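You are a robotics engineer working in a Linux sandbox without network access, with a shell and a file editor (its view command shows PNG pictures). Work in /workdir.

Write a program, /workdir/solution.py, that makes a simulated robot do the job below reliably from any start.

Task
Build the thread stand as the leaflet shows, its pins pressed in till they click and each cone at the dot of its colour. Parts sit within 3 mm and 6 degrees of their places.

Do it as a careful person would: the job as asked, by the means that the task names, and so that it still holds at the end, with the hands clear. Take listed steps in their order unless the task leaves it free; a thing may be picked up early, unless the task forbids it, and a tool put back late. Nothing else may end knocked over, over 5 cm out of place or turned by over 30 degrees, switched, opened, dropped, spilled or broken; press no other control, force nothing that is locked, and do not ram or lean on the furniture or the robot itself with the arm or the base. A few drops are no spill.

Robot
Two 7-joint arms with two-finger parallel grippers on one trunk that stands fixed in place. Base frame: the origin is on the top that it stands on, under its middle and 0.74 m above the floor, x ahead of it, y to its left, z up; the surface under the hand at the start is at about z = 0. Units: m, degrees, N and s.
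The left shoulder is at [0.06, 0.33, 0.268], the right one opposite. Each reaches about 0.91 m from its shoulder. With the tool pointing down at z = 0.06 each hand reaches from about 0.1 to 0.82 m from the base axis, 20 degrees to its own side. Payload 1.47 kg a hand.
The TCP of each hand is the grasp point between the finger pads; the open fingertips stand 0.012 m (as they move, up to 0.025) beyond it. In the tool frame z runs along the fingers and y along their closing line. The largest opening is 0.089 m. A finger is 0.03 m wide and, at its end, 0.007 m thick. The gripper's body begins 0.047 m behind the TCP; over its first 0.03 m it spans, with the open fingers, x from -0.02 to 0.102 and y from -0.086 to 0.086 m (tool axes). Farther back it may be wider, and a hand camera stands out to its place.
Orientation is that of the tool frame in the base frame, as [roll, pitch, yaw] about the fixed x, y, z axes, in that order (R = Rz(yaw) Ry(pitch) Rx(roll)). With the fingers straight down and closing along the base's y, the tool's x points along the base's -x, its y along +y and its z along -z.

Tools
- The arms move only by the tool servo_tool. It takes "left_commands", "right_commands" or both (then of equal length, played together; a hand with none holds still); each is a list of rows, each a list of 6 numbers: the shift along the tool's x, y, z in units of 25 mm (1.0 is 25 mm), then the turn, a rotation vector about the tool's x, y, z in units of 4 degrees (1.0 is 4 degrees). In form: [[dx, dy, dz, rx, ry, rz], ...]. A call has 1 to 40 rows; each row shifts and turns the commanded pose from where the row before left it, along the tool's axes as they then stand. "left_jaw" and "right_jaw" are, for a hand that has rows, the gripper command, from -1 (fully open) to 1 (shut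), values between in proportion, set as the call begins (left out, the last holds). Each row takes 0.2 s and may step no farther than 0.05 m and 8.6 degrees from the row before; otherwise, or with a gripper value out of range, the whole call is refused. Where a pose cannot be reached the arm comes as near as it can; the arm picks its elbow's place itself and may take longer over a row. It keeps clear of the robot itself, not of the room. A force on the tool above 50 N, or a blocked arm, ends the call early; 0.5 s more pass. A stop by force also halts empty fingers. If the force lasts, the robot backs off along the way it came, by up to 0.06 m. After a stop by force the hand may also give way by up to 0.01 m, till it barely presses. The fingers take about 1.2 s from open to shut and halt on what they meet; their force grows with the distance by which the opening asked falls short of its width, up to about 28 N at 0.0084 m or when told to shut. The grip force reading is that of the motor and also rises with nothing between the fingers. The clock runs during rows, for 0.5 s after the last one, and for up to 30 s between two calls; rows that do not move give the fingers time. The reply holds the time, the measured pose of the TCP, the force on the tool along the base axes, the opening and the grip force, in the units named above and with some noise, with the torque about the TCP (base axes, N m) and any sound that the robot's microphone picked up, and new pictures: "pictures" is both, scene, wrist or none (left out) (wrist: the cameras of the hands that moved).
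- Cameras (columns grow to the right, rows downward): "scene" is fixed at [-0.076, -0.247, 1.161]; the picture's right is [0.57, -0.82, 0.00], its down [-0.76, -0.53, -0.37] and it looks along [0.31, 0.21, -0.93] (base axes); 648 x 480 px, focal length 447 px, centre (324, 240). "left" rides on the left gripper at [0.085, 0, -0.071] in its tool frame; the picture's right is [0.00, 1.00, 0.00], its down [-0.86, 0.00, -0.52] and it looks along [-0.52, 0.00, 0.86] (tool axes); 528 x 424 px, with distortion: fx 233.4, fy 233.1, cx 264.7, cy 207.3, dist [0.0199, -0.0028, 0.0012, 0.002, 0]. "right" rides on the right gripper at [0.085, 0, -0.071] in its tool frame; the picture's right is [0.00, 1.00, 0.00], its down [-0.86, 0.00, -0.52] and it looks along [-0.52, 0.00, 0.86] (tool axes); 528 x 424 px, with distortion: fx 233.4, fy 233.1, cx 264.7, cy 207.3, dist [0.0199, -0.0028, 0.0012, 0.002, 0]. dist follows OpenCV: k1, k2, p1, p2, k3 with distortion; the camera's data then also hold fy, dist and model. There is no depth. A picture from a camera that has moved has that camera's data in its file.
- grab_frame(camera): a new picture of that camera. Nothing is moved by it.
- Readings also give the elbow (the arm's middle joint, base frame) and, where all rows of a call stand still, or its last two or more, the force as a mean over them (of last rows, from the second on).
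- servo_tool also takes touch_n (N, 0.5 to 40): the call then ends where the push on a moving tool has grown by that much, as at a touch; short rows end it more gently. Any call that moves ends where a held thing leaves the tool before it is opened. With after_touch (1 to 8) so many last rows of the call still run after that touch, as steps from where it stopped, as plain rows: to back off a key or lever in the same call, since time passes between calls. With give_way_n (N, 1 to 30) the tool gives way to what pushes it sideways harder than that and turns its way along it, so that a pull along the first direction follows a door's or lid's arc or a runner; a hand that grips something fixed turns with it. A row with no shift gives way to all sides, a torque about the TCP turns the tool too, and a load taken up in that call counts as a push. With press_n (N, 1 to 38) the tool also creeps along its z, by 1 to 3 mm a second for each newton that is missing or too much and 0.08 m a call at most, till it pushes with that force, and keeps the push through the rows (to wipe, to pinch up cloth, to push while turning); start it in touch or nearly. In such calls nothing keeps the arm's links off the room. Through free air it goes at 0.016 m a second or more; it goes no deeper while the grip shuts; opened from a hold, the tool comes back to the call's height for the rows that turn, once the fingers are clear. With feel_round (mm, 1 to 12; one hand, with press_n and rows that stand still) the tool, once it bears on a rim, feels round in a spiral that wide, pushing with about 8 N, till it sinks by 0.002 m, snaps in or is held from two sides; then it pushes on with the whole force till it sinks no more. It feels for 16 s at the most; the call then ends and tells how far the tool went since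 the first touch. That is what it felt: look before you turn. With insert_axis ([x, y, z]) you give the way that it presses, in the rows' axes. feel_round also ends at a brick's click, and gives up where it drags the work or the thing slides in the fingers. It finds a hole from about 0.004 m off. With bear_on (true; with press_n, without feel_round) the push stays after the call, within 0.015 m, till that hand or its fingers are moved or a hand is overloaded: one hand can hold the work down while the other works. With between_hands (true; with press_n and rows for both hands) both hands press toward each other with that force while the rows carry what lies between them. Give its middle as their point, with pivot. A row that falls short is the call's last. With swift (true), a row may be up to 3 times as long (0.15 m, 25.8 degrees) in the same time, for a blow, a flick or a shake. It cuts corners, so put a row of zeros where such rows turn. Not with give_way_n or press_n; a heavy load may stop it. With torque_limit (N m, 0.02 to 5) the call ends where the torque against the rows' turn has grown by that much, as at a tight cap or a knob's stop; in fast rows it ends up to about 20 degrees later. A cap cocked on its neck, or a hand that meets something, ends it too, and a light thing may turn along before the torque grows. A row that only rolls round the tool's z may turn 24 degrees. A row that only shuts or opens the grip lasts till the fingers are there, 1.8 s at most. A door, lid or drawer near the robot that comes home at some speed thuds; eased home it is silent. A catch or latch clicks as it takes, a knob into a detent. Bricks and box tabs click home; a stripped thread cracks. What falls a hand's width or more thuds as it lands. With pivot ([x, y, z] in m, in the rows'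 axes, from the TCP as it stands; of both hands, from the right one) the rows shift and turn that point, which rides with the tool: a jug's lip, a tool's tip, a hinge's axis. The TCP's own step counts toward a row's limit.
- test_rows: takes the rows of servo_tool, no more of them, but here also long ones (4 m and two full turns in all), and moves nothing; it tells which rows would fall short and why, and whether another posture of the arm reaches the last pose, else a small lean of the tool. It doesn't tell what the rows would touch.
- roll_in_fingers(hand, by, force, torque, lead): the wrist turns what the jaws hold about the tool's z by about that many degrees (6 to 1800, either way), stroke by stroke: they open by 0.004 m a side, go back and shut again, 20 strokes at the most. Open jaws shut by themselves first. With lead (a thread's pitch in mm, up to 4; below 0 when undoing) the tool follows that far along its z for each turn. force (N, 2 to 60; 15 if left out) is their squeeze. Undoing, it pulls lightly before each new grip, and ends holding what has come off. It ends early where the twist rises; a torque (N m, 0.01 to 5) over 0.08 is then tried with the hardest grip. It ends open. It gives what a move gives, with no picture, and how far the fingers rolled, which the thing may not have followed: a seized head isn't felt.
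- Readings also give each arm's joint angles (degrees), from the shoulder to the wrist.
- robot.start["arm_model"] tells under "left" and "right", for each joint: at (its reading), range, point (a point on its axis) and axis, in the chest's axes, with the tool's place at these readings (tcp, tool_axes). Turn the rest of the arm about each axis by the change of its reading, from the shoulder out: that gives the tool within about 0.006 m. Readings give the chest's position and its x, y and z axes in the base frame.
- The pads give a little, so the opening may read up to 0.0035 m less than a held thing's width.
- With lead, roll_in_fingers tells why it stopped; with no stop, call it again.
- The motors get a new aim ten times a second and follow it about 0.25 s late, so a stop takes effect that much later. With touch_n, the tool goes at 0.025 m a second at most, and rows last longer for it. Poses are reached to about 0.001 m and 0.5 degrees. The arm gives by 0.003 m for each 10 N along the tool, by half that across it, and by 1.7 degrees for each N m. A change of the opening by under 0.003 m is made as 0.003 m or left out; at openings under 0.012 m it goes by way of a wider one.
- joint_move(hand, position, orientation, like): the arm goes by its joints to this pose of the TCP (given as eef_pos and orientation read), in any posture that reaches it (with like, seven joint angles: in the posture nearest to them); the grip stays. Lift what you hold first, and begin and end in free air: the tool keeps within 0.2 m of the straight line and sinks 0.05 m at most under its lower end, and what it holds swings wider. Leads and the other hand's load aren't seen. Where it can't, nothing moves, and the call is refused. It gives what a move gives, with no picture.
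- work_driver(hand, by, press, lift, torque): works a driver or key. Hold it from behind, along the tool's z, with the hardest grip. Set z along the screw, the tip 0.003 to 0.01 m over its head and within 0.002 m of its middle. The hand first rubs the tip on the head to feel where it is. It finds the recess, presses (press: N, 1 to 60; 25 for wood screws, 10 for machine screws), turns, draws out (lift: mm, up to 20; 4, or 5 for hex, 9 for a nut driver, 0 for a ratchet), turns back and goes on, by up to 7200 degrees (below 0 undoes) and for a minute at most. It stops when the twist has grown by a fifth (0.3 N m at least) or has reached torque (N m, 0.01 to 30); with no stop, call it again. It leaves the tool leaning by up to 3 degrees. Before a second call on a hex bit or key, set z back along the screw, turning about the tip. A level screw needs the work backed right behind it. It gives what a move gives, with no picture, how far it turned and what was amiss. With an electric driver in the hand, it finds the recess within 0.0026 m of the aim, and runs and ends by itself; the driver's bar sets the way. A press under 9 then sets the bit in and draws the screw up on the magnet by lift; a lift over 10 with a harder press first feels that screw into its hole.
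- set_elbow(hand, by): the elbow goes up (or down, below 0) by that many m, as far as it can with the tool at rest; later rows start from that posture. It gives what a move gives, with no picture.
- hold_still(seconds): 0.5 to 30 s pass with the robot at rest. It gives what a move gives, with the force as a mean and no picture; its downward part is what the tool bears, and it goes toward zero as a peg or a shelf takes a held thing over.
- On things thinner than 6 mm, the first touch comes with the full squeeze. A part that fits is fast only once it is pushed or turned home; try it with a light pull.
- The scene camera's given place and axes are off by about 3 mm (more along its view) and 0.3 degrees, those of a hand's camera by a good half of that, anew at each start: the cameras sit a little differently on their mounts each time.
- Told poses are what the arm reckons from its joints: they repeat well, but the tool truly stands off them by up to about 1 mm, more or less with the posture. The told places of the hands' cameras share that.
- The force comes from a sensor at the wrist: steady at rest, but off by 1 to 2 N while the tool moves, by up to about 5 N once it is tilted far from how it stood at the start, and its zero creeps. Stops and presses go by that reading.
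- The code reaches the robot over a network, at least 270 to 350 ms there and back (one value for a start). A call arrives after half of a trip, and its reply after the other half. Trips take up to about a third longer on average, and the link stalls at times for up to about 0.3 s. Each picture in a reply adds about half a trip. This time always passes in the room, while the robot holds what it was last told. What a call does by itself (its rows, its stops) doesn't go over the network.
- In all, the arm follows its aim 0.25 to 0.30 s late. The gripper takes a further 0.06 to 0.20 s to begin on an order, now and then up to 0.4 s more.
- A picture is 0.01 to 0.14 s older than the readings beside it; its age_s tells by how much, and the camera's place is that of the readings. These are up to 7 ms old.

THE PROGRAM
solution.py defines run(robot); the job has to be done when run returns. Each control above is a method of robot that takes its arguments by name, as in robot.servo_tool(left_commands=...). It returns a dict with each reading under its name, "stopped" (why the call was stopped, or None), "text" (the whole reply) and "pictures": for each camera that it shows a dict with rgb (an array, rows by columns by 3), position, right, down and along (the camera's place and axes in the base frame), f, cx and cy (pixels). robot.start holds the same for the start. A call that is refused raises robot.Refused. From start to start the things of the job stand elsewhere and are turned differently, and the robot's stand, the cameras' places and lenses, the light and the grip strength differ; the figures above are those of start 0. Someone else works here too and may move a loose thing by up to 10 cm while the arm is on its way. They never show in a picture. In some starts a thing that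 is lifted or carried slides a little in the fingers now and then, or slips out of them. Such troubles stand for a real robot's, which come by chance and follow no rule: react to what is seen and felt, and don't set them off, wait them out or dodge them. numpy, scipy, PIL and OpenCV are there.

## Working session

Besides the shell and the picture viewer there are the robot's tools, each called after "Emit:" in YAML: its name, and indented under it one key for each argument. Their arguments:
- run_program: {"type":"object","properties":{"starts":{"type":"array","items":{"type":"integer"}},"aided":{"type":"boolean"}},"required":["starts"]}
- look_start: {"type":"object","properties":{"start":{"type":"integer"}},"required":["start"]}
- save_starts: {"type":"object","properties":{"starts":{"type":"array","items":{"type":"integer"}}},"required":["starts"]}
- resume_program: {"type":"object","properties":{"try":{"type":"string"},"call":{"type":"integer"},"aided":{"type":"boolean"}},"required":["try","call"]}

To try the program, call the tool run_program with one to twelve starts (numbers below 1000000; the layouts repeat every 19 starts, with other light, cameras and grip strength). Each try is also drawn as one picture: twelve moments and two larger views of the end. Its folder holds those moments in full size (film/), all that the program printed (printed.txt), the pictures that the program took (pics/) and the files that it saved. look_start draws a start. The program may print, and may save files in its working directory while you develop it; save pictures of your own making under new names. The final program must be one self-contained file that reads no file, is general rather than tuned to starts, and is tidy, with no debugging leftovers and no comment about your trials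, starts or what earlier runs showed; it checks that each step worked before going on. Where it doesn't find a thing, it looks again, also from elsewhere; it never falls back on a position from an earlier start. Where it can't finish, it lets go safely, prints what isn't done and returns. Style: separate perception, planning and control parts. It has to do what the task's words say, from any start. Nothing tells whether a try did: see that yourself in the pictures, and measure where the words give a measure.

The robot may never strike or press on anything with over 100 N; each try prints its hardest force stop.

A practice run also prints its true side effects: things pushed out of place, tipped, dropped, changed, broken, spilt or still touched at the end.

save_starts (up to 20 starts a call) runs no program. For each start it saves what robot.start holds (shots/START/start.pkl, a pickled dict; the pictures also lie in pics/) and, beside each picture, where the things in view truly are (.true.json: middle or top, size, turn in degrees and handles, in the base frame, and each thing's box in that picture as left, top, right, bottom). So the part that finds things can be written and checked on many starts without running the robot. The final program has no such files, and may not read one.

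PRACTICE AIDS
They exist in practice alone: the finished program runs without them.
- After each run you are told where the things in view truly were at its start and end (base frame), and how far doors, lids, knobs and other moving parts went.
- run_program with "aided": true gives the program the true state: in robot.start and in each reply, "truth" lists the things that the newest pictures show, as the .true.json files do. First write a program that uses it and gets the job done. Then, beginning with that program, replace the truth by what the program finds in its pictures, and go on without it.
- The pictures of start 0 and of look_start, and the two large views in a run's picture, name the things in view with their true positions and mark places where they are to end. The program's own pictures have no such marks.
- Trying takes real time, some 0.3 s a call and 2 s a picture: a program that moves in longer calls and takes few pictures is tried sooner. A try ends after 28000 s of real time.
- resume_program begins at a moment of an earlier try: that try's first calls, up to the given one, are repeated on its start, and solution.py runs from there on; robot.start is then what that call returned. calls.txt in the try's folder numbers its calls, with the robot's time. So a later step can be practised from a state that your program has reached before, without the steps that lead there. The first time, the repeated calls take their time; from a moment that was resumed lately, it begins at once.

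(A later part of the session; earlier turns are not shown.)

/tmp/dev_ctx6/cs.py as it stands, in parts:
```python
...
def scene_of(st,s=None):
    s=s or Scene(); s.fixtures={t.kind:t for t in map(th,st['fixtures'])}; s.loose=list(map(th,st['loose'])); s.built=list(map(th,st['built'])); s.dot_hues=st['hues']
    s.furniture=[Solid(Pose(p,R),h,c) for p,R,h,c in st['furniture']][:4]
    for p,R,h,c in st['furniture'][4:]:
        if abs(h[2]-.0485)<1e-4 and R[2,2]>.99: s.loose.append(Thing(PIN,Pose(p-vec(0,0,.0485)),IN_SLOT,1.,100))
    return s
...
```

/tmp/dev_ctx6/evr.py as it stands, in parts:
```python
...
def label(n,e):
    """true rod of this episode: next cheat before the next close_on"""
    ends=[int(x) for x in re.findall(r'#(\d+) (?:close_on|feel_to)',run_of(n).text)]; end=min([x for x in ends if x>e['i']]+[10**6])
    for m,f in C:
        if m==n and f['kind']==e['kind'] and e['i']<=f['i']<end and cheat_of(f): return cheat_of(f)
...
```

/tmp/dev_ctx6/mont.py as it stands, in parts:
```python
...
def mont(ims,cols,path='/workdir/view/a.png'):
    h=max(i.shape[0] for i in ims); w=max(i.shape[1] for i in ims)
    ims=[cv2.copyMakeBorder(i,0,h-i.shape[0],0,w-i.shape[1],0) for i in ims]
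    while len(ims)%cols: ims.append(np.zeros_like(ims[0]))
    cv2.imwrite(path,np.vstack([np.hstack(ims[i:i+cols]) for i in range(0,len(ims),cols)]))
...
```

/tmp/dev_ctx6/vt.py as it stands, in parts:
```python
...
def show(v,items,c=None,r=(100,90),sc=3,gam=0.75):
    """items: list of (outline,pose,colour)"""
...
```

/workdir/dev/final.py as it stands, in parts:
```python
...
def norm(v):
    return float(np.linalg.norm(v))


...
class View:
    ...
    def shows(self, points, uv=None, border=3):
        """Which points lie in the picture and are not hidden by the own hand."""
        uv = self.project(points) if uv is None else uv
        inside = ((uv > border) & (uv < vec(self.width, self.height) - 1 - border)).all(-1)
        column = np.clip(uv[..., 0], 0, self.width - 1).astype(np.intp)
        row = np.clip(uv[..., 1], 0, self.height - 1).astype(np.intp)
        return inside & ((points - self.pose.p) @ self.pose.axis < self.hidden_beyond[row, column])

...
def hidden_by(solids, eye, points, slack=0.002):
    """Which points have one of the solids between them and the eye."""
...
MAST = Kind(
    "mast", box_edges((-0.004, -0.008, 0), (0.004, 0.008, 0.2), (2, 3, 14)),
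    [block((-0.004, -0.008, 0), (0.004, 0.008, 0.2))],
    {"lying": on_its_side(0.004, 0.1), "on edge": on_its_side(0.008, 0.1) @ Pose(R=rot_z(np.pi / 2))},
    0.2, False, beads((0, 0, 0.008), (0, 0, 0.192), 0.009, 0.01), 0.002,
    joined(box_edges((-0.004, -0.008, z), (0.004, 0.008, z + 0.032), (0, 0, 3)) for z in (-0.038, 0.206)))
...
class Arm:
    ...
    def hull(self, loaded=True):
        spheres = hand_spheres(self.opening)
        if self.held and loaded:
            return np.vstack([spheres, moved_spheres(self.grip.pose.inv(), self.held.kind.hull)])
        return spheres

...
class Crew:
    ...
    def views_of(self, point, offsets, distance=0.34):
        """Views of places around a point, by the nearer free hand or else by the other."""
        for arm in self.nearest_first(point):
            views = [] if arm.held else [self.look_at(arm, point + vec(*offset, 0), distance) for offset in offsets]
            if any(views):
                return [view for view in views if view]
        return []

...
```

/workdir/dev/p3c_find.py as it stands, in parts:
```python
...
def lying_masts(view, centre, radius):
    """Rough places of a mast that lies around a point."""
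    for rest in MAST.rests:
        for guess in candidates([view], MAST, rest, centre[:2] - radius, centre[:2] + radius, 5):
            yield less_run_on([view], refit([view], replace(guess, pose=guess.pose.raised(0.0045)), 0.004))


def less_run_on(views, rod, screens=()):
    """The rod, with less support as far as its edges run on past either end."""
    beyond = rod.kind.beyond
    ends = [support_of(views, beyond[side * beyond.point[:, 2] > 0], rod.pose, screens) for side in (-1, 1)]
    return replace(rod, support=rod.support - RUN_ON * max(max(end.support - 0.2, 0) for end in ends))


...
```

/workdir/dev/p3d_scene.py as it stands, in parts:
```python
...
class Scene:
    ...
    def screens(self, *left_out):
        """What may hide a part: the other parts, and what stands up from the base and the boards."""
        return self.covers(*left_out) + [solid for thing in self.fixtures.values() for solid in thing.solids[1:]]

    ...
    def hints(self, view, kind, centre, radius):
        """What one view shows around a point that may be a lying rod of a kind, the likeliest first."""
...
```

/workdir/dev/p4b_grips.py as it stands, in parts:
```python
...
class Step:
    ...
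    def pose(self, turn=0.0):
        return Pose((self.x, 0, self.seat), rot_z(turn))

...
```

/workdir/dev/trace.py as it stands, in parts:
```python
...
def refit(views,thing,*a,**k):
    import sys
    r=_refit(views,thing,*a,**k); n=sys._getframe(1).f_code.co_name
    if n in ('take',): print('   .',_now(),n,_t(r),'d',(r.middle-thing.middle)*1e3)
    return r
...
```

```bash
cd /workdir/dev; cat p3b_parts.py; cat cs.py
```

```text
# =====================================================================================
# Perception: the parts and the boards that they come on
# =====================================================================================

STATIONS = (-0.135, -0.055, 0.055, 0.135)
DOT_Y, PLATE_TOP, BOSS_TOP, SOCKET_TOP, BOARD_TOP = -0.048, 0.017, 0.029, 0.047, 0.009


def joined(outlines):
    outlines = list(outlines)
    return sum(outlines[1:], outlines[0])


def rim(low, high, z, counts, tone=ANY, face=1):
    """The four edges of a level rectangle."""
    (x0, y0), (x1, y1), up = low, high, face * EZ
    return joined([crease((x0, y0, z), (x1, y0, z), counts[0], up, up, tone, -EY),
                   crease((x0, y1, z), (x1, y1, z), counts[0], up, up, tone, EY),
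                   crease((x0, y0, z), (x0, y1, z), counts[1], up, up, tone, -EX),
                   crease((x1, y0, z), (x1, y1, z), counts[1], up, up, tone, EX)])


def on_its_side(height, middle, slope=0.0):
    """Rest of a part whose axis lies along -x, its point at `middle` being `height` over the top."""
    return Pose((0, 0, height), rot_y(-np.pi / 2 - slope)) @ Pose((0, 0, -middle))


@dataclass(eq=False)
class Kind:
    """A kind of thing. Its frame lies in the middle of its foot, with z up as it is built in.

    `beyond` continues a rod's edges past its ends: an edge that runs on there belongs to something else."""
    name: str
    outline: Outline
    solids: list
    rests: dict
    height: float = 0.0
    is_round: bool = False
    hull: np.ndarray = None
    cell: float = 0.0015
    beyond: Outline = None

    @property
    def radius(self):
        return max(norm(s.half[:2]) if not s.corner else s.corner for s in self.solids)

    @property
    def half_length(self):
        return max(self.height / 2, self.radius)


PIN = Kind(
    "spool pin",
    flanks((0.0045, 0.012), (0.0045, 0.095), 16) + flanks((0.0026, 0.0), (0.0026, 0.008), 3)
    + ring(0.0027, 0.097, 6) + ring(0.0024, 0.0, 8, face=-1, wall=0) + ring(0.0043, 0.012, 10, face=-1, wall=0),
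    [drum(0.0045, 0, 0.097)], {"lying": on_its_side(0.0045, 0.0485)}, 0.097, True,
    beads((0, 0, 0.004), (0, 0, 0.093), 0.005, 0.008),
    beyond=joined(flanks((0.0045, z), (0.0045, z + 0.024), 4) for z in (-0.028, 0.101)))

PAD = Kind(
    "felt pad",
    disc_edge(0.0279, 0.008, 32, DARK) + disc_edge(0.0085, 0.008, 12, BRIGHT, is_hole=True),
    [drum(0.027, 0, 0.008)], {"standing": Pose()}, 0.008, True,
    np.array([(0.022 * np.cos(a), 0.022 * np.sin(a), 0.004, 0.006) for a in np.arange(16) * np.pi / 8]))

HOLDER = Kind(
    "cone holder",
    ring(0.0143, 0.04, 20, BRIGHT) + ring(0.0048, 0.04, 12, DARK) + flanks((0.0185, 0.002), (0.0146, 0.038), 5)
    + ring(0.0187, 0.0, 20, face=-1, wall=0.1),
    [drum(0.0195, 0, 0.02), drum(0.0172, 0.02, 0.04)],
    {"standing": Pose(), "lying": on_its_side(0.016, 0.02, 0.105), "upside down": Pose((0, 0, 0.04), FLIP)},
    0.04, True, np.array([(0, 0, 0.012, 0.0215), (0, 0, 0.028, 0.018)]))

CONE = Kind(
    "cone",
    ring(0.011, 0.11, 16, wall=0) + ring(0.0072, 0.11, 14, DARK) + ring(0.0188, 0.099, 20, wall=0.1)
    + flanks((0.0272, 0.014), (0.019, 0.097), 12) + ring(0.0255, 0.0, 20, face=-1, wall=0.1),
    [drum(0.028, 0, 0.035), drum(0.0255, 0.035, 0.068), drum(0.0222, 0.068, 0.1), drum(0.0115, 0.1, 0.11)],
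    {"standing": Pose(), "lying": on_its_side(0.0225, 0.055, 0.095)}, 0.11, True,
    np.array([(0, 0, z, 0.0295 - 0.1 * z) for z in (0.018, 0.036, 0.054, 0.072, 0.092)]
             + [(0.02 * np.cos(a), 0.02 * np.sin(a), 0.006, 0.008) for a in np.arange(10) * np.pi / 5]))

THREAD = joined(ring(0.0286 - 0.099 * z, z, 10, face=0, wall=0.1) for z in (0.03, 0.055, 0.08))

MAST = Kind(
    "mast", box_edges((-0.004, -0.008, 0), (0.004, 0.008, 0.2), (2, 3, 14)),
    [block((-0.004, -0.008, 0), (0.004, 0.008, 0.2))],
    {"lying": on_its_side(0.004, 0.1), "on edge": on_its_side(0.008, 0.1) @ Pose(R=rot_z(np.pi / 2))},
    0.2, False, beads((0, 0, 0.008), (0, 0, 0.192), 0.009, 0.01), 0.002,
    joined(box_edges((-0.004, -0.008, z), (0.004, 0.008, z + 0.032), (0, 0, 3)) for z in (-0.038, 0.206)))

GUIDE = Kind(
    "guide",
    box_edges((-0.148, -0.0125, 0.018), (0.148, 0.0125, 0.026), (16, 3, 0))
    + joined(ring(0.0052, 0.0265, 8, WARM, at=(x, 0)) for x in STATIONS)
    + rim((-0.0085, -0.0125), (0.0085, 0.0125), 0, (2, 3), face=-1)
    + rim((-0.0048, -0.0088), (0.0048, 0.0088), 0, (2, 3), face=-1),
    [block((-0.148, -0.0125, 0.018), (0.148, 0.0125, 0.027)), block((-0.0085, -0.0125, 0), (0.0085, 0.0125, 0.018))],
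    {"standing": Pose(), "upside down": Pose((0, 0, 0.0265), FLIP),
     "on edge": Pose((0, 0.013, 0.0125), rot_x(np.pi / 2))}, 0.026, False,
    np.vstack([beads((-0.142, y, 0.022), (0.142, y, 0.022), 0.008, 0.014) for y in (-0.006, 0.006)]
              + [beads((0, -0.004, 0.009), (0, 0.004, 0.009), 0.011)]), 0.003)

DOT_EDGES = joined(ring(0.011, PLATE_TOP, 24, DARK, at=(x, DOT_Y)) for x in STATIONS)
BOSS_HOLES = joined(ring(0.00407, BOSS_TOP, 10, DARK, at=(x, 0)) for x in STATIONS)
PLATE_COLOUR = np.float32([1.0, 0.98, 0.89])
PLATE_FACE = joined(ring(0.015, PLATE_TOP, 6, at=(x, 0.03)) for x in STATIONS)
DOTS = [ring(0.005, PLATE_TOP, 8, at=(x, DOT_Y)) for x in STATIONS]
BASE = Kind(
    "base", DOT_EDGES + rim((-0.1725, -0.066), (0.1725, 0.054), PLATE_TOP, (16, 6), BRIGHT),
    [block((-0.1725, -0.066, 0), (0.1725, 0.054, PLATE_TOP)), block((-0.0085, -0.0125, 0), (0.0085, 0.0125, SOCKET_TOP))]
    + [drum(0.007, 0, BOSS_TOP, (x, 0)) for x in STATIONS], {"standing": Pose()}, cell=0.004)

BOARD_EDGES = rim((-0.16, -0.135), (0.16, 0.135), BOARD_TOP, (20, 16), WARM)
BOARD_SLAB = block((-0.16, -0.135, 0), (0.16, 0.135, BOARD_TOP))
PIN_BOARD = Kind(
    "pin board", BOARD_EDGES + rim((0.12, -0.1175), (0.15, 0.1175), 0.038, (2, 14)),
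    [BOARD_SLAB, block((0.12, -0.1175, 0), (0.15, 0.1175, 0.038))], {"standing": Pose()}, cell=0.004)
CONE_BOARD = Kind(
    "cone board", BOARD_EDGES + rim((0.11, 0.0055), (0.14, 0.0345), 0.038, (2, 2)),
    [BOARD_SLAB, block((0.11, 0.005, 0), (0.14, 0.035, 0.04))]
    + [block((x - 0.006, -0.123, 0), (x + 0.006, -0.079, 0.03)) for x in (-0.075, 0.075)],
    {"standing": Pose()}, cell=0.004)
SLOTS = {PIN: (PIN_BOARD, [Pose((0.135, y, BOARD_TOP)) for y in (-0.1005, -0.0335, 0.0335, 0.1005)]),
         MAST: (CONE_BOARD, [Pose((0.125, 0.02, BOARD_TOP), rot_z(np.pi / 2))])}
IN_SLOT, IN_BASE, DROPPED = "in its slot", "loose in the base", "as it was dropped"
NEEDED = {PIN: 4, PAD: 4, HOLDER: 4, CONE: 4, MAST: 1, GUIDE: 1}

TABLE = block((-2, -2, -1), (2, 2, 0))
TABLE_WIDTH_FROM_PIN_BOARD = 0.975
AROUND_PIN_BOARD = [
    block((-2, 0.3, -1), (2, 2, 2)),  # side wall
    block((0.435, -2, -1), (2, 2, 2)),  # front wall
    Solid(Pose((0.295, 0.045, 0.125), rot_y(0.55)), vec(0.02, 0.22, 0.165)),  # leaflet
    block((0.185, -0.465, 0), (0.435, -0.165, 0.11))]  # tub
HEAD_POST = ([drum(0.05, 0, 0.09, (0.003, 0)), block((-0.13, -0.031, 0.088), (0.076, 0.031, 0.118)),
              Solid(Pose((-0.0925, 0, 0.425), rot_y(-0.291)), vec(0.03, 0.03, 0.34), 0.03),
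              drum(0.11, 0.69, 0.91, (-0.16, 0))])
UNKNOWN_ROOM = [block((-2, -2, -1), (-0.3, 2, 2)), block((-2, -2, -1), (-0.14, 2, 0.25)),
                block((-2, -2, -1), (0, -0.7, 2)), block((-2, -2, -1), (2, -0.92, 2)), block((-2, -2, 0.95), (2, 2, 2))]
COLUMNS = [drum(0.064, 0, 0.02, SHOULDER[hand][:2]) for hand in HANDS]


@dataclass(eq=False)
class Thing:
    """A thing as it was last seen."""
    kind: Kind
    pose: Pose
    rest: str = "standing"
    support: float = 0.0
    seen: int = 0
    hue: float = None

    @property
    def middle(self):
        return self.pose @ vec(0, 0, self.kind.height / 2)

    @property
    def solids(self):
        return [solid.moved(self.pose) for solid in self.kind.solids]

    def placed(self, frame):
        return replace(self, pose=frame @ self.pose)

    def is_like(self, other):
        """Whether two rods lie in about the same place."""
        return norm((self.middle - other.middle)[:2]) < 0.025 and abs(self.pose.axis @ other.pose.axis) > 0.9

    def end_for_end(self):
        return replace(self, pose=self.pose @ Pose((0, 0, self.kind.height), rot_x(np.pi)))


from rp import *
KINDS={k.name:k for k in (PIN,PAD,HOLDER,CONE,MAST,GUIDE,BASE,PIN_BOARD,CONE_BOARD)}
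def th(d): return Thing(KINDS[d['kind']],Pose(d['p'],d['R']),d['rest'],d['support'],100,d['hue'])
def scene_of(st,s=None):
    s=s or Scene(); s.fixtures={t.kind:t for t in map(th,st['fixtures'])}; s.loose=list(map(th,st['loose'])); s.built=list(map(th,st['built'])); s.dot_hues=st['hues']
    s.furniture=[Solid(Pose(p,R),h,c) for p,R,h,c in st['furniture']][:4]
    for p,R,h,c in st['furniture'][4:]:
        if abs(h[2]-.0485)<1e-4 and R[2,2]>.99: s.loose.append(Thing(PIN,Pose(p-vec(0,0,.0485)),IN_SLOT,1.,100))
    return s
_runs={}
def run_of(name): 
    if name not in _runs: _runs[name]=Run(name)
    return _runs[name]
def views_of(name,e):
    V=[]
    for i,hand,p,R,tint in e['views']:
        c=run_of(name).crew(i); a=c.arms[hand=='right']; a.mount=Pose(p,R); a.tint=tint; V.append(c.view(a))
    return V
def cases(what,pat='*'):
    return [(os.path.basename(f)[:-4],e) for f in sorted(glob.glob(f'/workdir/cases/{pat}.pkl')) for e in pickle.load(open(f,'rb')) if e['what']==what]
def cheat_of(e):
    T=[d for d in e['after']['loose'] if d['kind']==e['kind'] and d['support']==.8]
    return th(T[-1]) if T else None
def hover_views(name,e):
    V=views_of(name,e)
    for v,(p,R) in zip(V,e['cams']): v.pose=Pose(p,R)
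    return V
```

```bash
cd /workdir/dev; cat evr.py; cat rp.py; cat p3a_view.py | sed -n 1,330p
```

```text
from cs import *
import sys
C=[(n,e) for n,e in cases('spot') if e['kind'] in ('spool pin','mast')]
def label(n,e):
    """true rod of this episode: next cheat before the next close_on"""
    ends=[int(x) for x in re.findall(r'#(\d+) (?:close_on|feel_to)',run_of(n).text)]; end=min([x for x in ends if x>e['i']]+[10**6])
    for m,f in C:
        if m==n and f['kind']==e['kind'] and e['i']<=f['i']<end and cheat_of(f): return cheat_of(f)
def strip(v,t,L=.085,W=.02,cell=.0007):
    ax=t.pose.axis; side=unit(np.cross(EZ,ax)); a=np.arange(-L,L,cell); w=np.arange(-W,W,cell)
    P=t.middle+w[:,None,None]*side+a[None,:,None]*ax; uv=v.project(P).astype(np.float32)
    im=cv2.remap(v.rgb,uv[...,0],uv[...,1],cv2.INTER_CUBIC)[...,::-1]
    return np.ascontiguousarray((255*(np.clip(im,0,255)/255)**.8).astype(np.uint8))
"""offline helpers: from rp import *"""
import sys,pickle,time,json,glob,os,re; sys.path.insert(0,'/workdir/dev')
import final
from final import *
from mont import mont,lab
np.set_printoptions(suppress=True,linewidth=170,precision=2)
class Run:
    class Refused(Exception): pass
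    def __init__(s,name):
        s.dir=glob.glob(f'/workdir/runs/{name}*')[0] if not os.path.isdir(f'/workdir/runs/{name}') else f'/workdir/runs/{name}'
        s.log=pickle.load(open(s.dir+'/log.pkl','rb')); s.i=0; s.stop=10**9
        files=sorted(glob.glob(s.dir+'/pics/*.png'),key=lambda f:int(os.path.basename(f).split('_')[0])); s.files={}
        for cam in ('left','right','scene'):
            F=[f for f in files if f.endswith(cam+'.png')]
            N=[i for i,(n,k,r) in enumerate(s.log) if isinstance(r,dict) and cam in r['pictures']]
            s.files.update({(i,cam):f for i,f in zip(N,F)})
        s.start=s.reply(0); s.text=open(s.dir+('/trace.txt' if os.path.exists(s.dir+'/trace.txt') else '/printed.txt')).read()
        s.mounts={}
        for n,p,r in re.findall(r'#(\d+) fit_mount \d views \[([^\]]*)\] \[([^\]]*)\]',s.text):
            s.mounts[list(s.log[int(n)][2]['pictures'])[0]]=Pose(np.array(p.split(),float)/1e3,rot_of(np.array(r.split(),float)/1e3))
    def reply(s,i):
        r=dict(s.log[i][2]); r['pictures']={c:dict(p,rgb=cv2.imread(s.files[i,c])[...,::-1]) for c,p in r['pictures'].items()}; return r
    def shots(s,a=0,b=10**9): return [i for (i,c) in sorted(s.files) if a<=i<=b and c!='scene']
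    def crew(s,i):
        class R: start=s.reply(i)
        return Crew(R,Scene())
    def view(s,i,cam=None):
        c=s.crew(i); P=c.arms[0].readings['pictures']; cam=cam or list(P)[0]
        a=c.arms[cam=="right"]; a.mount=s.mounts.get(cam); return c.view(a)
    def truth(s,i):
        T=s.log[i][2].get('truth') or []
        return T.get('things',T) if isinstance(T,dict) else T
    def _next(s,n,k):
        s.i+=1
        if s.i>s.stop or s.i>=len(s.log): raise StopIteration
        assert s.log[s.i][0]==n,(s.i,n,s.log[s.i][0])
        if isinstance(s.log[s.i][2],str): raise s.Refused(s.log[s.i][2])
        return s.reply(s.i)
    def servo_tool(s,**k): return s._next('servo_tool',k)
    def joint_move(s,**k): return s._next('joint_move',k)
    def builder(s,stop):
        """replay up to call `stop`; returns the Builder"""
        s.i=0; s.stop=stop; B=[]; init=Builder.__init__
        def i2(b,r): init(b,r); B.append(b)
        Builder.__init__=i2
        import io,contextlib
        try:
            with contextlib.redirect_stdout(io.StringIO()): run(s)
        except StopIteration: pass
        except RuntimeError: pass
        Builder.__init__=init
        return B[0]
def show(v,items=(),c=None,r=(100,90),sc=3,gam=0.75):
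    c=v.project(items[0][1].p if c is None else c) if (items or c is not None) else vec(264,212)
    c=np.clip(c,r,np.array([v.width,v.height])-r).astype(int); o=c-r
    im=cv2.resize(v.rgb[o[1]:o[1]+2*r[1],o[0]:o[0]+2*r[0],::-1],None,fx=sc,fy=sc,interpolation=cv2.INTER_CUBIC)
    im=np.ascontiguousarray((255*(np.clip(im,0,255)/255)**gam).astype(np.uint8))
    for ol,pose,col in items:
        P,_,_,vis=ol.seen_from(pose.inv()@v.pose.p); W=pose@P; vis=vis&v.shows(W)
        for uv in v.project(W[vis]): cv2.circle(im,tuple((((uv-o+0.5)*sc-0.5)*8).round().astype(int).tolist()),8,col,-1,cv2.LINE_AA,3)
    return im
def full(R,i,sc=1): 
    p=list(R.reply(i)['pictures'].values())[0]['rgb'][...,::-1]
    return lab(cv2.resize(p,None,fx=sc,fy=sc,interpolation=cv2.INTER_AREA),i)
# =====================================================================================
# Perception: pictures, outlines and their fit
# =====================================================================================


class View:
    """One picture with the camera that took it; `spheres` is the robot, which hides a part of it."""

    def __init__(self, picture, spheres, mount=None, tint=1.0):
        axes = np.column_stack([picture["right"], picture["down"], picture["along"]])
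        u, _, vt = np.linalg.svd(axes)
        self.told = Pose(picture["position"], u @ vt)
        self.pose = self.told @ (mount or Pose())
        self.tint = tint
        self.focal = vec(picture["f"], picture.get("fy", picture["f"]))
        self.centre = vec(picture["cx"], picture["cy"])
        self.dist = np.array(picture.get("dist", np.zeros(5)), float)
        self.rgb = cv2.GaussianBlur(np.asarray(picture["rgb"], np.float32), (0, 0), 0.6)
        self.height, self.width = self.rgb.shape[:2]
        self.hidden_beyond = self._depth_of(spheres)
        self.clear = cv2.erode(np.isinf(self.hidden_beyond).astype(np.uint8), np.ones((5, 5)), borderValue=0)

    def _depth_of(self, spheres):
        depths = (spheres[:, :3] - self.pose.p) @ self.pose.axis
        order = [k for k in np.argsort(-depths) if depths[k] > 1.5 * spheres[k, 3]]
        centres, radii = spheres[order, None, :3], spheres[order, 3]
        sight = unit(centres - self.pose.p)
        side = unit(np.cross(sight, self.pose.R[:, 1]))
        turn = np.linspace(0, 2 * np.pi, 12, endpoint=False)[:, None]
        rims = centres + (radii[:, None, None] + 0.002) * (np.cos(turn) * side + np.sin(turn) * np.cross(sight, side))
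        image = np.full((self.height, self.width), np.inf, np.float32)
        for outline, depth in zip(self.project(rims), depths[order] - radii):
            if outline.min() > -900:
                cv2.fillConvexPoly(image, outline.round().astype(np.int32), float(depth))
        return image

    def moved(self, motion):
        """The view as it bears on a thing that has since made this motion."""
        view = copy.copy(self)
        view.pose = motion @ self.pose
        return view

    def project(self, points, pose=None):
        pose = pose or self.pose
        local = (np.asarray(points) - pose.p) @ pose.R
        depth = np.maximum(local[..., 2], 1e-4)
        x, y = local[..., 0] / depth, local[..., 1] / depth
        k1, k2, p1, p2, k3 = self.dist
        r2 = np.minimum(x * x + y * y, 4.0)
        gain = 1 + r2 * (k1 + r2 * (k2 + r2 * k3))
        uv = np.stack([x * gain + 2 * p1 * x * y + p2 * (r2 + 2 * x * x),
                       y * gain + 2 * p2 * x * y + p1 * (r2 + 2 * y * y)], -1) * self.focal + self.centre
        return np.where((r2 < 4.0)[..., None], uv, -1000.0)

    def shows(self, points, uv=None, border=3):
        """Which points lie in the picture and are not hidden by the own hand."""
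        uv = self.project(points) if uv is None else uv
        inside = ((uv > border) & (uv < vec(self.width, self.height) - 1 - border)).all(-1)
        column = np.clip(uv[..., 0], 0, self.width - 1).astype(np.intp)
        row = np.clip(uv[..., 1], 0, self.height - 1).astype(np.intp)
        return inside & ((points - self.pose.p) @ self.pose.axis < self.hidden_beyond[row, column])

    def colours(self, uv):
        grid = np.asarray(uv, np.float32).reshape(-1, uv.shape[-2], 2)
        out = cv2.remap(self.rgb, grid[..., 0], grid[..., 1], cv2.INTER_CUBIC, borderMode=cv2.BORDER_REPLICATE)
        return out.reshape(uv.shape[:-1] + (3,))


ANY = vec(0, 0, 0)
BRIGHT = vec(1, 1, 1) / np.sqrt(3)
DARK = -BRIGHT
WARM = vec(1, 0, -1) / np.sqrt(2)


@dataclass
class Outline:
    """Sample points on the edges of a part, in the part's frame.

    A point with a `radius` lies on the axis of a round body and stands for one of its two flanks.
    Other points are seen when one of their two `faces` is; `tone` is how the inner side differs."""
    point: np.ndarray
    along: np.ndarray
    outward: np.ndarray
    faces: np.ndarray
    radius: np.ndarray
    taper: np.ndarray
    tone: np.ndarray

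    def _columns(self):
        return [self.point, self.along, self.outward, self.faces, self.radius, self.taper, self.tone]

    def __add__(self, other):
        return Outline(*[np.concatenate(pair) for pair in zip(self._columns(), other._columns())])

    def __getitem__(self, chosen):
        return Outline(*[column[chosen] for column in self._columns()])

    def __len__(self):
        return len(self.point)

    def moved(self, pose):
        turned = [column @ pose.R.T for column in (self.along, self.outward, self.faces)]
        return Outline(pose @ self.point, *turned, self.radius, self.taper, self.tone)

    def seen_from(self, eye):
        """(points, tangents, outward directions, visibility) for eyes [..., 3] in the part's frame."""
        sight = np.asarray(eye)[..., None, :] - self.point
        towards = unit(sight)
        facing = np.maximum((towards * self.faces[:, 0]).sum(-1), (towards * self.faces[:, 1]).sum(-1)) > 0.08
        is_flank = self.radius != 0
        if not is_flank.any():
            return [np.broadcast_to(a, sight.shape) for a in (self.point, self.along, self.outward)] + [facing]
        height = (sight * self.along).sum(-1)
        radial = sight - height[..., None] * self.along
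        cosine = (np.abs(self.radius) - self.taper * height) / np.maximum(np.linalg.norm(radial, axis=-1), 1e-9)
        sine = np.sign(self.radius) * np.sqrt(np.maximum(1 - cosine ** 2, 0))
        radial = unit(radial)
        normal = cosine[..., None] * radial + sine[..., None] * np.cross(self.along, radial)
        return (self.point + np.abs(self.radius)[:, None] * normal, self.along - self.taper[:, None] * normal,
                np.where(is_flank[:, None], normal, self.outward), np.where(is_flank, np.abs(cosine) < 0.85, facing))


def _outline(point, along, outward, face_a, face_b, tone, radius=0.0, taper=0.0):
    point, along, outward, face_a, face_b, tone = np.broadcast_arrays(point, along, outward, face_a, face_b, tone)
    count = len(point)
    return Outline(point, along, outward, np.stack([face_a, face_b], 1), np.zeros(count) + radius,
                   np.zeros(count) + taper, tone)


def ring(radius, z, count, tone=ANY, face=1, wall=None, at=(0, 0)):
    """A circle on a face that looks up (1) or down (-1); with `wall`, also seen with a wall of that taper."""
    turn = (np.arange(count) + 0.5) * 2 * np.pi / count
    out = np.column_stack([np.cos(turn), np.sin(turn), np.zeros(count)])
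    side = face * EZ if wall is None else unit(out + wall * EZ)
    return _outline(vec(*at, z) + radius * out, np.cross(EZ, out), out, face * EZ, side, tone)


def disc_edge(radius, thickness, count, tone, is_hole=False):
    """Where a flat disc, or the hole through it, stands against what lies behind."""
    top, bottom = ring(radius, thickness, count, tone), ring(radius, 0, count, tone)
    wall = (-1 if is_hole else 1) * top.outward[:, None].repeat(2, 1)
    top.faces, bottom.faces = unit(0.1 * EZ - wall), wall
    return top + bottom


def flanks(low, high, count, tone=ANY):
    """Both flanks of a round body about z, from (radius, z) low to (radius, z) high."""
    share = np.tile((np.arange(count) + 0.5) / count, 2)
    radius = (low[0] + share * (high[0] - low[0])) * np.repeat([1, -1], count)
    points = np.outer(low[1] + share * (high[1] - low[1]), EZ)
    return _outline(points, EZ, EX, EZ, EZ, tone, radius, (low[0] - high[0]) / (high[1] - low[1]))


def crease(a, b, count, face_a, face_b, tone=ANY, outward=None):
    share = ((np.arange(count) + 0.5) / count)[:, None]
    a, b = vec(*a), vec(*b)
    outward = face_a + face_b if outward is None else outward
    return _outline(a + share * (b - a), unit(b - a), outward, face_a, face_b, tone)


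def box_edges(low, high, counts, tone=ANY):
    """The twelve edges of a box, with counts[k] points on those along axis k."""
    corners, parts = np.array([low, high], float), []
    for k in range(3):
        i, j = (k + 1) % 3, (k + 2) % 3
        for si, sj in itertools.product((0, 1), repeat=2):
            ends = corners.copy()
            ends[:, i], ends[:, j] = corners[si, i], corners[sj, j]
            if counts[k]:
                parts.append(crease(*ends, counts[k], (2 * si - 1) * np.eye(3)[i], (2 * sj - 1) * np.eye(3)[j], tone))
    return sum(parts[1:], parts[0])


def hidden_by(solids, eye, points, slack=0.002):
    """Which points have one of the solids between them and the eye."""
    hidden = np.zeros(len(points), bool)
    sight = eye - points
    length = np.linalg.norm(sight, axis=1)
    sight = sight / length[:, None]
    for solid in solids:
        gone = np.clip(((solid.pose.p - points) * sight).sum(1) - norm(solid.half), 0.004, length)
        active = np.flatnonzero(np.linalg.norm(np.cross(solid.pose.p - points, sight), axis=1) < norm(solid.half))
        for _ in range(14):
            if not len(active):
                break
            distance = solid.distance(points[active] + gone[active, None] * sight[active])
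            hidden[active[distance < slack]] = True
            gone[active] += distance
            active = active[(distance >= slack) & (gone[active] < length[active])]
    return hidden


def behind_spheres(spheres, eye, points):
    """Which points have one of the spheres between them and the eye."""
    sight, centres = (eye - points)[:, None], spheres[:, :3] - points[:, None]
    share = np.clip((centres * sight).sum(-1) / (sight ** 2).sum(-1), 0, 1)
    return (np.linalg.norm(centres - share[..., None] * sight, axis=-1) < spheres[:, 3]).any(1)


@dataclass
class Matches:
    """Outline points of a part and where their edges were found in one view."""
    view: View
    points: np.ndarray
    normals: np.ndarray
    found: np.ndarray
    weights: np.ndarray

    def misses(self, pose, camera=None):
        return ((self.view.project(pose @ self.points, camera) - self.found) * self.normals).sum(1)


def match_edges(view, outline, pose, reach, screens=()):
    """Looks across each visible outline point, up to `reach` pixels, for the picture's edge."""
    points, along, outward, visible = outline.seen_from(pose.inv() @ view.pose.p)
    world = pose @ points
    visible = visible & view.shows(world)
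    if screens and visible.any():
        visible[visible] = ~hidden_by(screens, view.pose.p, world[visible])
    if not visible.any():
        return None
    points, along, outward, tone = points[visible], along[visible], outward[visible], outline.tone[visible]
    uv = view.project(world[visible])
    tangent = unit(view.project(pose @ (points + 5e-4 * along)) - uv)
    normal = tangent[:, ::-1] * vec(1, -1)
    normal *= np.where(((view.project(pose @ (points + 5e-4 * outward)) - uv) * normal).sum(1) < 0, -1, 1)[:, None]
    steps = np.arange(-np.ceil(reach) - 1.5, np.ceil(reach) + 1.6, 0.5)
    line = uv[:, None] + steps[:, None] * normal[:, None]
    colour = np.mean([view.colours(line + shift * tangent[:, None]) for shift in (-1.0, 0.0, 1.0)], 0)
    fall = (colour[:, :-2] - colour[:, 2:]) / (colour.mean((1, 2))[:, None, None] + 25)
    steps = steps[1:-1]
    strength = np.where(tone.any(1)[:, None], (fall * tone[:, None]).sum(-1), np.linalg.norm(fall, axis=-1))
    before, here, after = strength[:, :-2], strength[:, 1:-1], strength[:, 2:]
    rank = np.where((here >= before) & (here > after), here * np.exp(-(steps[1:-1] / reach) ** 2), 0)
    rows, best = np.arange(len(uv)), rank.argmax(1)
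    a, b, c = before[rows, best], here[rows, best], after[rows, best]
    offset = steps[1:-1][best] + 0.25 * np.clip((a - c) / np.minimum(a - 2 * b + c, -1e-9), -1, 1)
    weights = np.where(rank[rows, best] > 0, np.clip((b - 0.012) / 0.05, 0, 1), 0)
    return Matches(view, points, normal, uv + offset[:, None] * normal, weights)


@dataclass
class Fit:
    """A fitted pose, how many outline points were in view, and the share of them that found its edge."""
    pose: Pose
    seen: int = 0
    support: float = 0.0


def nudged(pose, change, frame=None):
    """A pose shifted by change[:3] and turned by change[3:], about the origin and axes of `frame`."""
    frame = frame or Pose(pose.p)
    return frame @ Pose(change[:3], rot_of(change[3:])) @ frame.inv() @ pose


def solve_robustly(misses, weights, change, play, tolerance):
    """Gauss-Newton steps on misses(change) in pixels, with `play` as the prior spread of each term."""
    free = np.flatnonzero(play > 0)
    for _ in range(3):
        miss = misses(change)
        slope = np.column_stack([(misses(change + 1e-5 * np.eye(len(change))[k]) - miss) / 1e-5 for k in free])
        trust = weights / (1 + (miss / tolerance) ** 2) ** 2 / 0.5 ** 2
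        normal = slope.T @ (slope * trust[:, None]) + np.diag(play[free] ** -2.0)
        change = change.copy()
        change[free] -= np.linalg.solve(normal, slope.T @ (trust * miss) + change[free] / play[free] ** 2)
    return change


def agreement(misses, weights):
    return float(np.mean(weights * np.exp(-0.5 * (misses / 0.8) ** 2)))


def fit_outline(views, outline, pose, play, frame, reaches, screens=()):
    """Fits a part's pose to the views; `play` is its prior spread in shift and turn (see nudged)."""
    change = np.zeros(6)
    for reach in reaches:
        current = nudged(pose, change, frame)
        sets = [m for m in (match_edges(view, outline, current, reach, screens) for view in views) if m]
        if not sets:
            return Fit(pose)
        weights = np.concatenate([m.weights for m in sets])

        def misses(c):
            moved = nudged(pose, c, frame)
            return np.concatenate([m.misses(moved) for m in sets])

        change = solve_robustly(misses, weights, change, play, 0.6 * reach)
    return Fit(nudged(pose, change, frame), len(weights), agreement(misses(change), weights))


def support_of(views, outline, pose, screens=()):
    """How many points of an outline the views show, and the share of them that lie on an edge."""
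    sets = [m for m in (match_edges(view, outline, pose, 1.5, screens) for view in views) if m]
    if not sets:
        return Fit(pose)
    weights = np.concatenate([m.weights for m in sets])
    return Fit(pose, len(weights), agreement(np.concatenate([m.misses(pose) for m in sets]), weights))


def fit_mount(views, outline, pose):
    """How a hand's camera sits off its told place, from several views of one resting part.

    Returns the camera's offset and the part's fit."""
    play = vec(0.01, 0.01, 0.001, 0, 0, 0.03, 0.002, 0.002, 0.003, 0.003, 0.003, 0.003)
    change = np.zeros(12)
    for reach in (7, 5, 3, 2, 1.5):
        for view in views:
            view.pose = view.told @ nudged(Pose(), change[6:])
        sets = [m for m in (match_edges(view, outline, nudged(pose, change[:6]), reach) for view in views) if m]
        if not sets:
            return Pose(), Fit(pose)
        weights = np.concatenate([m.weights for m in sets])

        def misses(c):
            moved, mount = nudged(pose, c[:6]), nudged(Pose(), c[6:])
            return np.concatenate([m.misses(moved, m.view.told @ mount) for m in sets])

        change = solve_robustly(misses, weights, change, play, 0.6 * reach)
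    return nudged(Pose(), change[6:]), Fit(nudged(pose, change[:6]), len(weights), agreement(misses(change), weights))
```

```bash
cd /workdir/dev; sh mk.sh trace.py >/dev/null 2>&1; cat mk.sh; ./py <<'E'
from evr import *
k=0; ims=[]
for n,e in C:
    if e['kind']!='mast': continue
    T=label(n,e)
    if not T or norm((T.middle-e['c'])[:2])>.2: continue
    s=scene_of(e['before']); s.loose=[t for t in s.loose if not (t.kind is MAST)]
    for v in views_of(n,e):
        H=T.pose@MAST.hull[:,:3]; vis=(v.shows(H)&~hidden_by(s.screens(),v.pose.p,H)).mean()
        if vis<.5: continue
        k+=1
        if k%3: continue
        L=list(lying_masts(v,e['c'],.2))
        f=refit([v],T,.004) 
        print(n,e['i'],T.rest,T.middle*1e3,T.pose.axis,'vis',round(vis,2),'true fit',round(f.support,2),round(less_run_on([v],f).support,2),[(round(t.support,2),int(1e3*norm(t.middle-T.middle))) for t in L])
        if len(ims)<6: ims.append(show(v,[(MAST.outline,T.pose,(0,255,0))],c=T.middle,r=(130,110),sc=2))
mont(ims,3)
E
```

```text
cd /workdir/dev
cat p0_head.py p1_geom.py p2_arm.py p3a_view.py p3b_parts.py p3c_find.py p3d_scene.py p4_plan.py p4b_grips.py p5_control.py p5b_crew.py p6_survey.py p7_job.py > final.py
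if [ "$1" = final ]; then cp final.py ../solution.py; else cat final.py dbg.py $1 > ../solution.py; fi
python3 -m pyflakes final.py 2>/dev/null; python3 -c "import final"
017_start58 444 lying [ 459.78 -539.44   16.01] [ 0.19 -0.98  0.03] vis 0.75 true fit 0.27 0.22 [(0.34, 297), (0.39, 315), (0.47, 317), (0.36, 308), (0.3, 325), (0.42, 310), (0.2, 294), (0.39, 304), (0.35, 299)]
017_start58 469 lying [ 267.25 -250.85   16.82] [-0.07 -1.   -0.04] vis 1.0 true fit 0.73 0.73 [(0.74, 8), (0.59, 18), (0.38, 32), (0.29, 32), (0.36, 125), (0.44, 14), (0.43, 10), (0.48, 147), (0.41, 126), (0.35, 9)]
017_start60 417 lying [ 427.75 -294.75   10.1 ] [ 0.1   0.99 -0.08] vis 1.0 true fit 0.89 0.73 [(0.71, 2), (0.44, 179), (0.53, 8), (0.59, 14), (0.62, 147), (0.39, 170), (0.29, 199), (0.36, 184), (0.39, 152), (-0.07, 125)]
017_start61 734 lying [404.08 -57.33  10.75] [-0.81  0.59 -0.08] vis 1.0 true fit 0.1 0.06 [(0.46, 227), (0.54, 237), (0.4, 238), (0.57, 249), (0.07, 206), (0.41, 225), (0.21, 234), (0.21, 231), (0.34, 204), (0.3, 248)]
017_start61 746 lying [404.08 -57.33  10.75] [-0.81  0.59 -0.08] vis 0.8 true fit 0.61 0.61 [(0.3, 241), (0.58, 2), (0.22, 228), (0.25, 218), (0.21, 231), (0.26, 225), (0.24, 172), (0.32, 181), (0.28, 167), (0.25, 222)]
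017_start63 562 lying [ 306.11 -435.21   12.82] [-0.81 -0.58 -0.02] vis 0.6 true fit 0.28 0.21 [(0.33, 223), (0.23, 110), (0.2, 211), (0.41, 112), (0.32, 118), (0.55, 144), (0.31, 111), (0.57, 220), (0.19, 112), (0.45, 125)]
017_start64 359 on edge [405.39 -27.91   8.47] [-0.87 -0.5   0.  ] vis 1.0 true fit 0.11 -0.01 [(0.36, 183), (0.33, 155), (0.29, 186), (0.26, 194), (0.29, 188), (0.4, 176), (0.3, 190), (0.36, 181)]
017_start64 363 on edge [405.39 -27.91   8.47] [-0.87 -0.5   0.  ] vis 1.0 true fit 0.75 0.75 [(0.56, 4), (0.44, 195), (0.32, 179), (0.43, 22), (0.45, 34), (0.48, 9), (0.56, 188), (0.5, 20), (0.37, 186), (0.4, 21)]
017_start66 749 on edge [271.32 -57.2   11.11] [-0.94 -0.34  0.04] vis 0.65 true fit 0.12 0.1 [(0.17, 323), (0.35, 326), (0.48, 89), (0.44, 78)]
017_start66 753 on edge [271.32 -57.2   11.11] [-0.94 -0.34  0.04] vis 0.9 true fit 0.13 0.1 [(0.11, 135), (0.5, 146), (0.33, 141), (0.28, 96), (0.12, 92), (0.41, 97), (0.47, 105), (0.33, 146), (0.43, 136), (0.29, 94)]
017_start66 777 on edge [271.32 -57.2   11.11] [-0.94 -0.34  0.04] vis 0.5 true fit 0.17 0.17 [(0.36, 325), (0.39, 309), (0.46, 331), (0.36, 340), (0.38, 307), (0.22, 343), (0.22, 347), (0.22, 359), (0.22, 355), (0.4, 248)]
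017_start66 786 on edge [271.32 -57.2   11.11] [-0.94 -0.34  0.04] vis 1.0 true fit 0.14 0.07 [(0.34, 41), (0.26, 42), (0.25, 27), (0.36, 28), (0.31, 159), (0.3, 11), (0.36, 41), (0.32, 44), (0.34, 7), (0.27, 142)]
017_start66 806 on edge [271.32 -57.2   11.11] [-0.94 -0.34  0.04] vis 1.0 true fit 0.14 0.14 [(0.35, 161), (0.41, 146), (0.41, 125), (0.33, 141), (0.33, 151), (0.29, 128), (0.42, 37), (0.32, 17)]
017_start66 816 on edge [271.32 -57.2   11.11] [-0.94 -0.34  0.04] vis 0.85 true fit 0.09 0.09 [(0.43, 150), (0.52, 323), (0.53, 323), (0.39, 169), (0.35, 180), (0.41, 138), (0.25, 127), (0.4, 149), (0.42, 143), (0.27, 135)]
017_start66 875 on edge [271.32 -57.2   11.11] [-0.94 -0.34  0.04] vis 1.0 true fit 0.17 0.17 [(0.44, 167), (0.25, 158), (0.32, 144), (0.19, 124), (0.41, 20), (0.31, 136), (0.49, 165), (0.34, 147), (0.26, 93)]
017_start67 487 on edge [294.66 -58.71  25.07] [-0.5   0.87  0.01] vis 0.85 true fit 0.16 0.11 [(0.29, 166), (0.42, 176), (0.24, 91), (0.36, 301), (0.16, 62), (0.38, 161), (0.27, 38), (0.27, 78), (0.28, 165), (0.23, 158)]
017_start67 491 on edge [294.66 -58.71  25.07] [-0.5   0.87  0.01] vis 0.65 true fit 0.12 0.11 [(0.49, 350), (0.35, 113), (0.39, 206), (0.48, 350), (0.17, 77), (0.04, 346), (-0.01, 337), (0.31, 175), (0.35, 332), (0.39, 165)]
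017_start67 524 on edge [335.48 -45.78  23.63] [-0.11 -0.98 -0.16] vis 0.9 true fit 0.8 0.8 [(0.25, 191), (0.27, 181), (0.33, 218), (0.39, 148), (0.2, 142)]
017_start69 787 lying [ 384.78 -138.92   16.67] [0.5  0.87 0.03] vis 0.95 true fit 0.22 0.11 [(0.17, 54), (0.44, 50), (0.14, 52), (0.41, 58), (0.37, 176), (0.1, 45), (0.19, 65), (0.4, 46), (0.38, 53), (0.31, 44)]
017_start69 814 lying [381.48 -66.41  23.76] [0.98 0.21 0.01] vis 0.5 true fit 0.48 0.4 [(0.42, 62), (0.44, 53), (0.31, 188), (0.3, 148), (0.51, 17), (0.34, 174), (0.25, 181), (0.24, 149), (0.1, 193), (0.23, 151)]
017_start70 665 on edge [ 518.66 -439.69   16.86] [ 0.47 -0.88 -0.02] vis 0.8 true fit 0.29 0.29 [(0.67, 147), (0.51, 110), (-0.01, 107), (0.19, 299), (0.28, 243), (0.26, 238), (0.35, 276), (0.33, 271)]
017_start70 705 lying [ 411.92 -136.94    3.4 ] [-0.18  0.98 -0.  ] vis 1.0 true fit 0.75 0.75 [(0.64, 5), (0.42, 25), (0.3, 32), (0.33, 64), (0.27, 61), (0.36, 158), (0.46, 9), (0.3, 53), (0.34, 162), (0.28, 26)]
```

View /workdir/view/a.png

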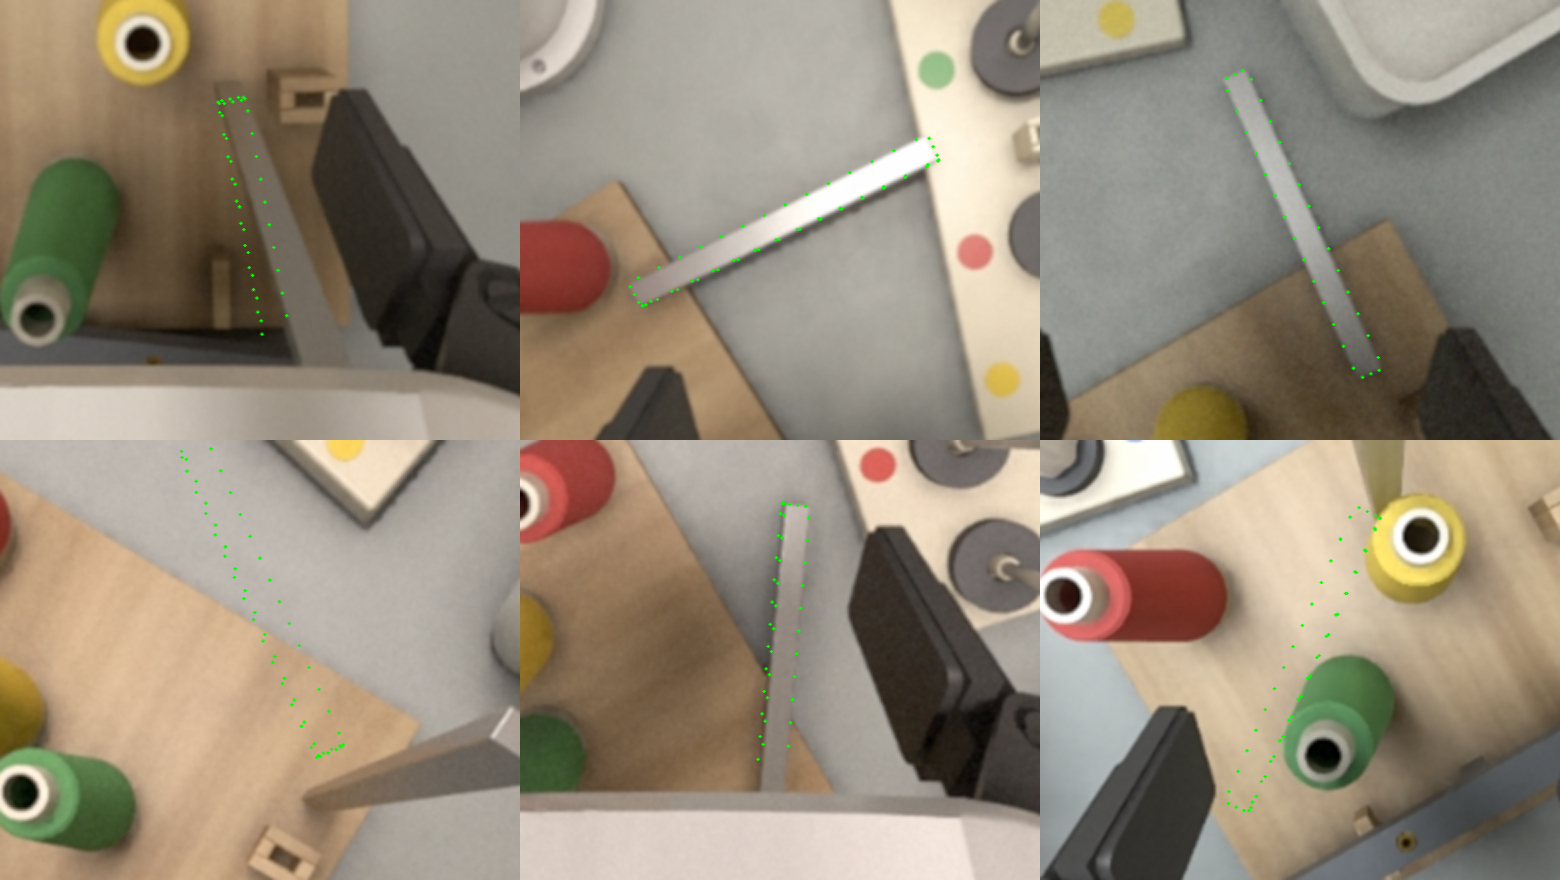

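```bash
cd /workdir/dev; ./py <<'E'
from evr import *
k=0; ims=[]
for n,e in C:
    if e['kind']!='mast': continue
    T=label(n,e)
    if not T or norm((T.middle-e['c'])[:2])>.2: continue
    s=scene_of(e['before']); s.loose=[t for t in s.loose if not (t.kind is MAST)]
    for v in views_of(n,e):
        H=T.pose@MAST.hull[:,:3]; vis=(v.shows(H)&~hidden_by(s.screens(),v.pose.p,H)).mean()
        if vis<.5: continue
        f=refit([v],T,.004,tilt=.02) 
        if f.support<.4: continue
        t0=time.time(); L=s.hints(v,MAST,e['c'],.2)
        print(n,e['i'],T.rest,'vis',round(vis,2),'true fit',round(f.support,2),[(round(t.support,2),int(1e3*norm(t.middle-T.middle))) for t in L],round(time.time()-t0,1))
E
```

```text
017_start57 341 lying vis 1.0 true fit 0.76 [(0.79, 16)] 0.5
017_start57 341 lying vis 0.9 true fit 0.71 [(0.79, 14), (0.48, 127), (0.48, 236)] 0.5
017_start58 444 lying vis 0.75 true fit 0.82 [(0.76, 7), (0.45, 91)] 0.5
017_start58 469 lying vis 1.0 true fit 0.61 [(0.54, 124), (0.46, 18)] 0.5
017_start58 469 lying vis 1.0 true fit 0.78 [(0.74, 8), (0.48, 147), (0.38, 32), (0.36, 125)] 0.5
017_start60 417 lying vis 1.0 true fit 0.89 [(0.71, 2), (0.62, 147), (0.44, 179)] 0.5
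017_start60 417 lying vis 0.9 true fit 0.63 [(0.57, 186), (0.36, 18)] 0.5
017_start61 746 lying vis 0.8 true fit 0.59 [(0.58, 2)] 0.5
017_start61 746 lying vis 1.0 true fit 0.78 [(0.64, 3), (0.6, 115)] 0.5
017_start63 570 lying vis 0.9 true fit 0.89 [(0.92, 4), (0.38, 100), (0.38, 269)] 0.5
017_start64 363 on edge vis 1.0 true fit 0.86 [(0.54, 3), (0.4, 182), (0.39, 200)] 0.5
017_start64 363 on edge vis 1.0 true fit 0.75 [(0.56, 188), (0.56, 4), (0.45, 34), (0.37, 186)] 0.5
017_start64 390 on edge vis 0.85 true fit 0.82 [(0.65, 3)] 0.5
017_start64 390 on edge vis 0.95 true fit 0.79 [(0.75, 3), (0.43, 307)] 0.5
017_start66 892 on edge vis 0.85 true fit 0.66 [(0.58, 3)] 0.5
017_start67 499 on edge vis 0.95 true fit 0.69 [(0.74, 13)] 0.5
017_start67 499 on edge vis 0.8 true fit 0.79 [(0.51, 12), (0.4, 109), (0.37, 157)] 0.5
017_start67 524 on edge vis 0.9 true fit 0.82 [(0.39, 148)] 0.5
017_start67 524 on edge vis 1.0 true fit 0.85 [(0.62, 18), (0.49, 19)] 0.5
017_start69 791 lying vis 1.0 true fit 0.74 [(0.65, 8), (0.46, 139), (0.42, 211)] 0.5
017_start69 791 lying vis 0.9 true fit 0.88 [(0.83, 12), (0.65, 205), (0.47, 204), (0.37, 101)] 0.5
017_start69 814 lying vis 0.5 true fit 0.5 [(0.51, 17), (0.44, 53)] 0.5
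017_start69 814 lying vis 1.0 true fit 0.71 [(0.81, 22)] 0.5
017_start70 669 on edge vis 1.0 true fit 0.82 [(0.84, 4), (0.57, 230)] 0.5
017_start70 705 lying vis 1.0 true fit 0.74 [(0.64, 5), (0.42, 25), (0.36, 158)] 0.5
017_start70 705 lying vis 1.0 true fit 0.83 [(0.76, 5), (0.42, 225), (0.42, 158)] 0.5
```

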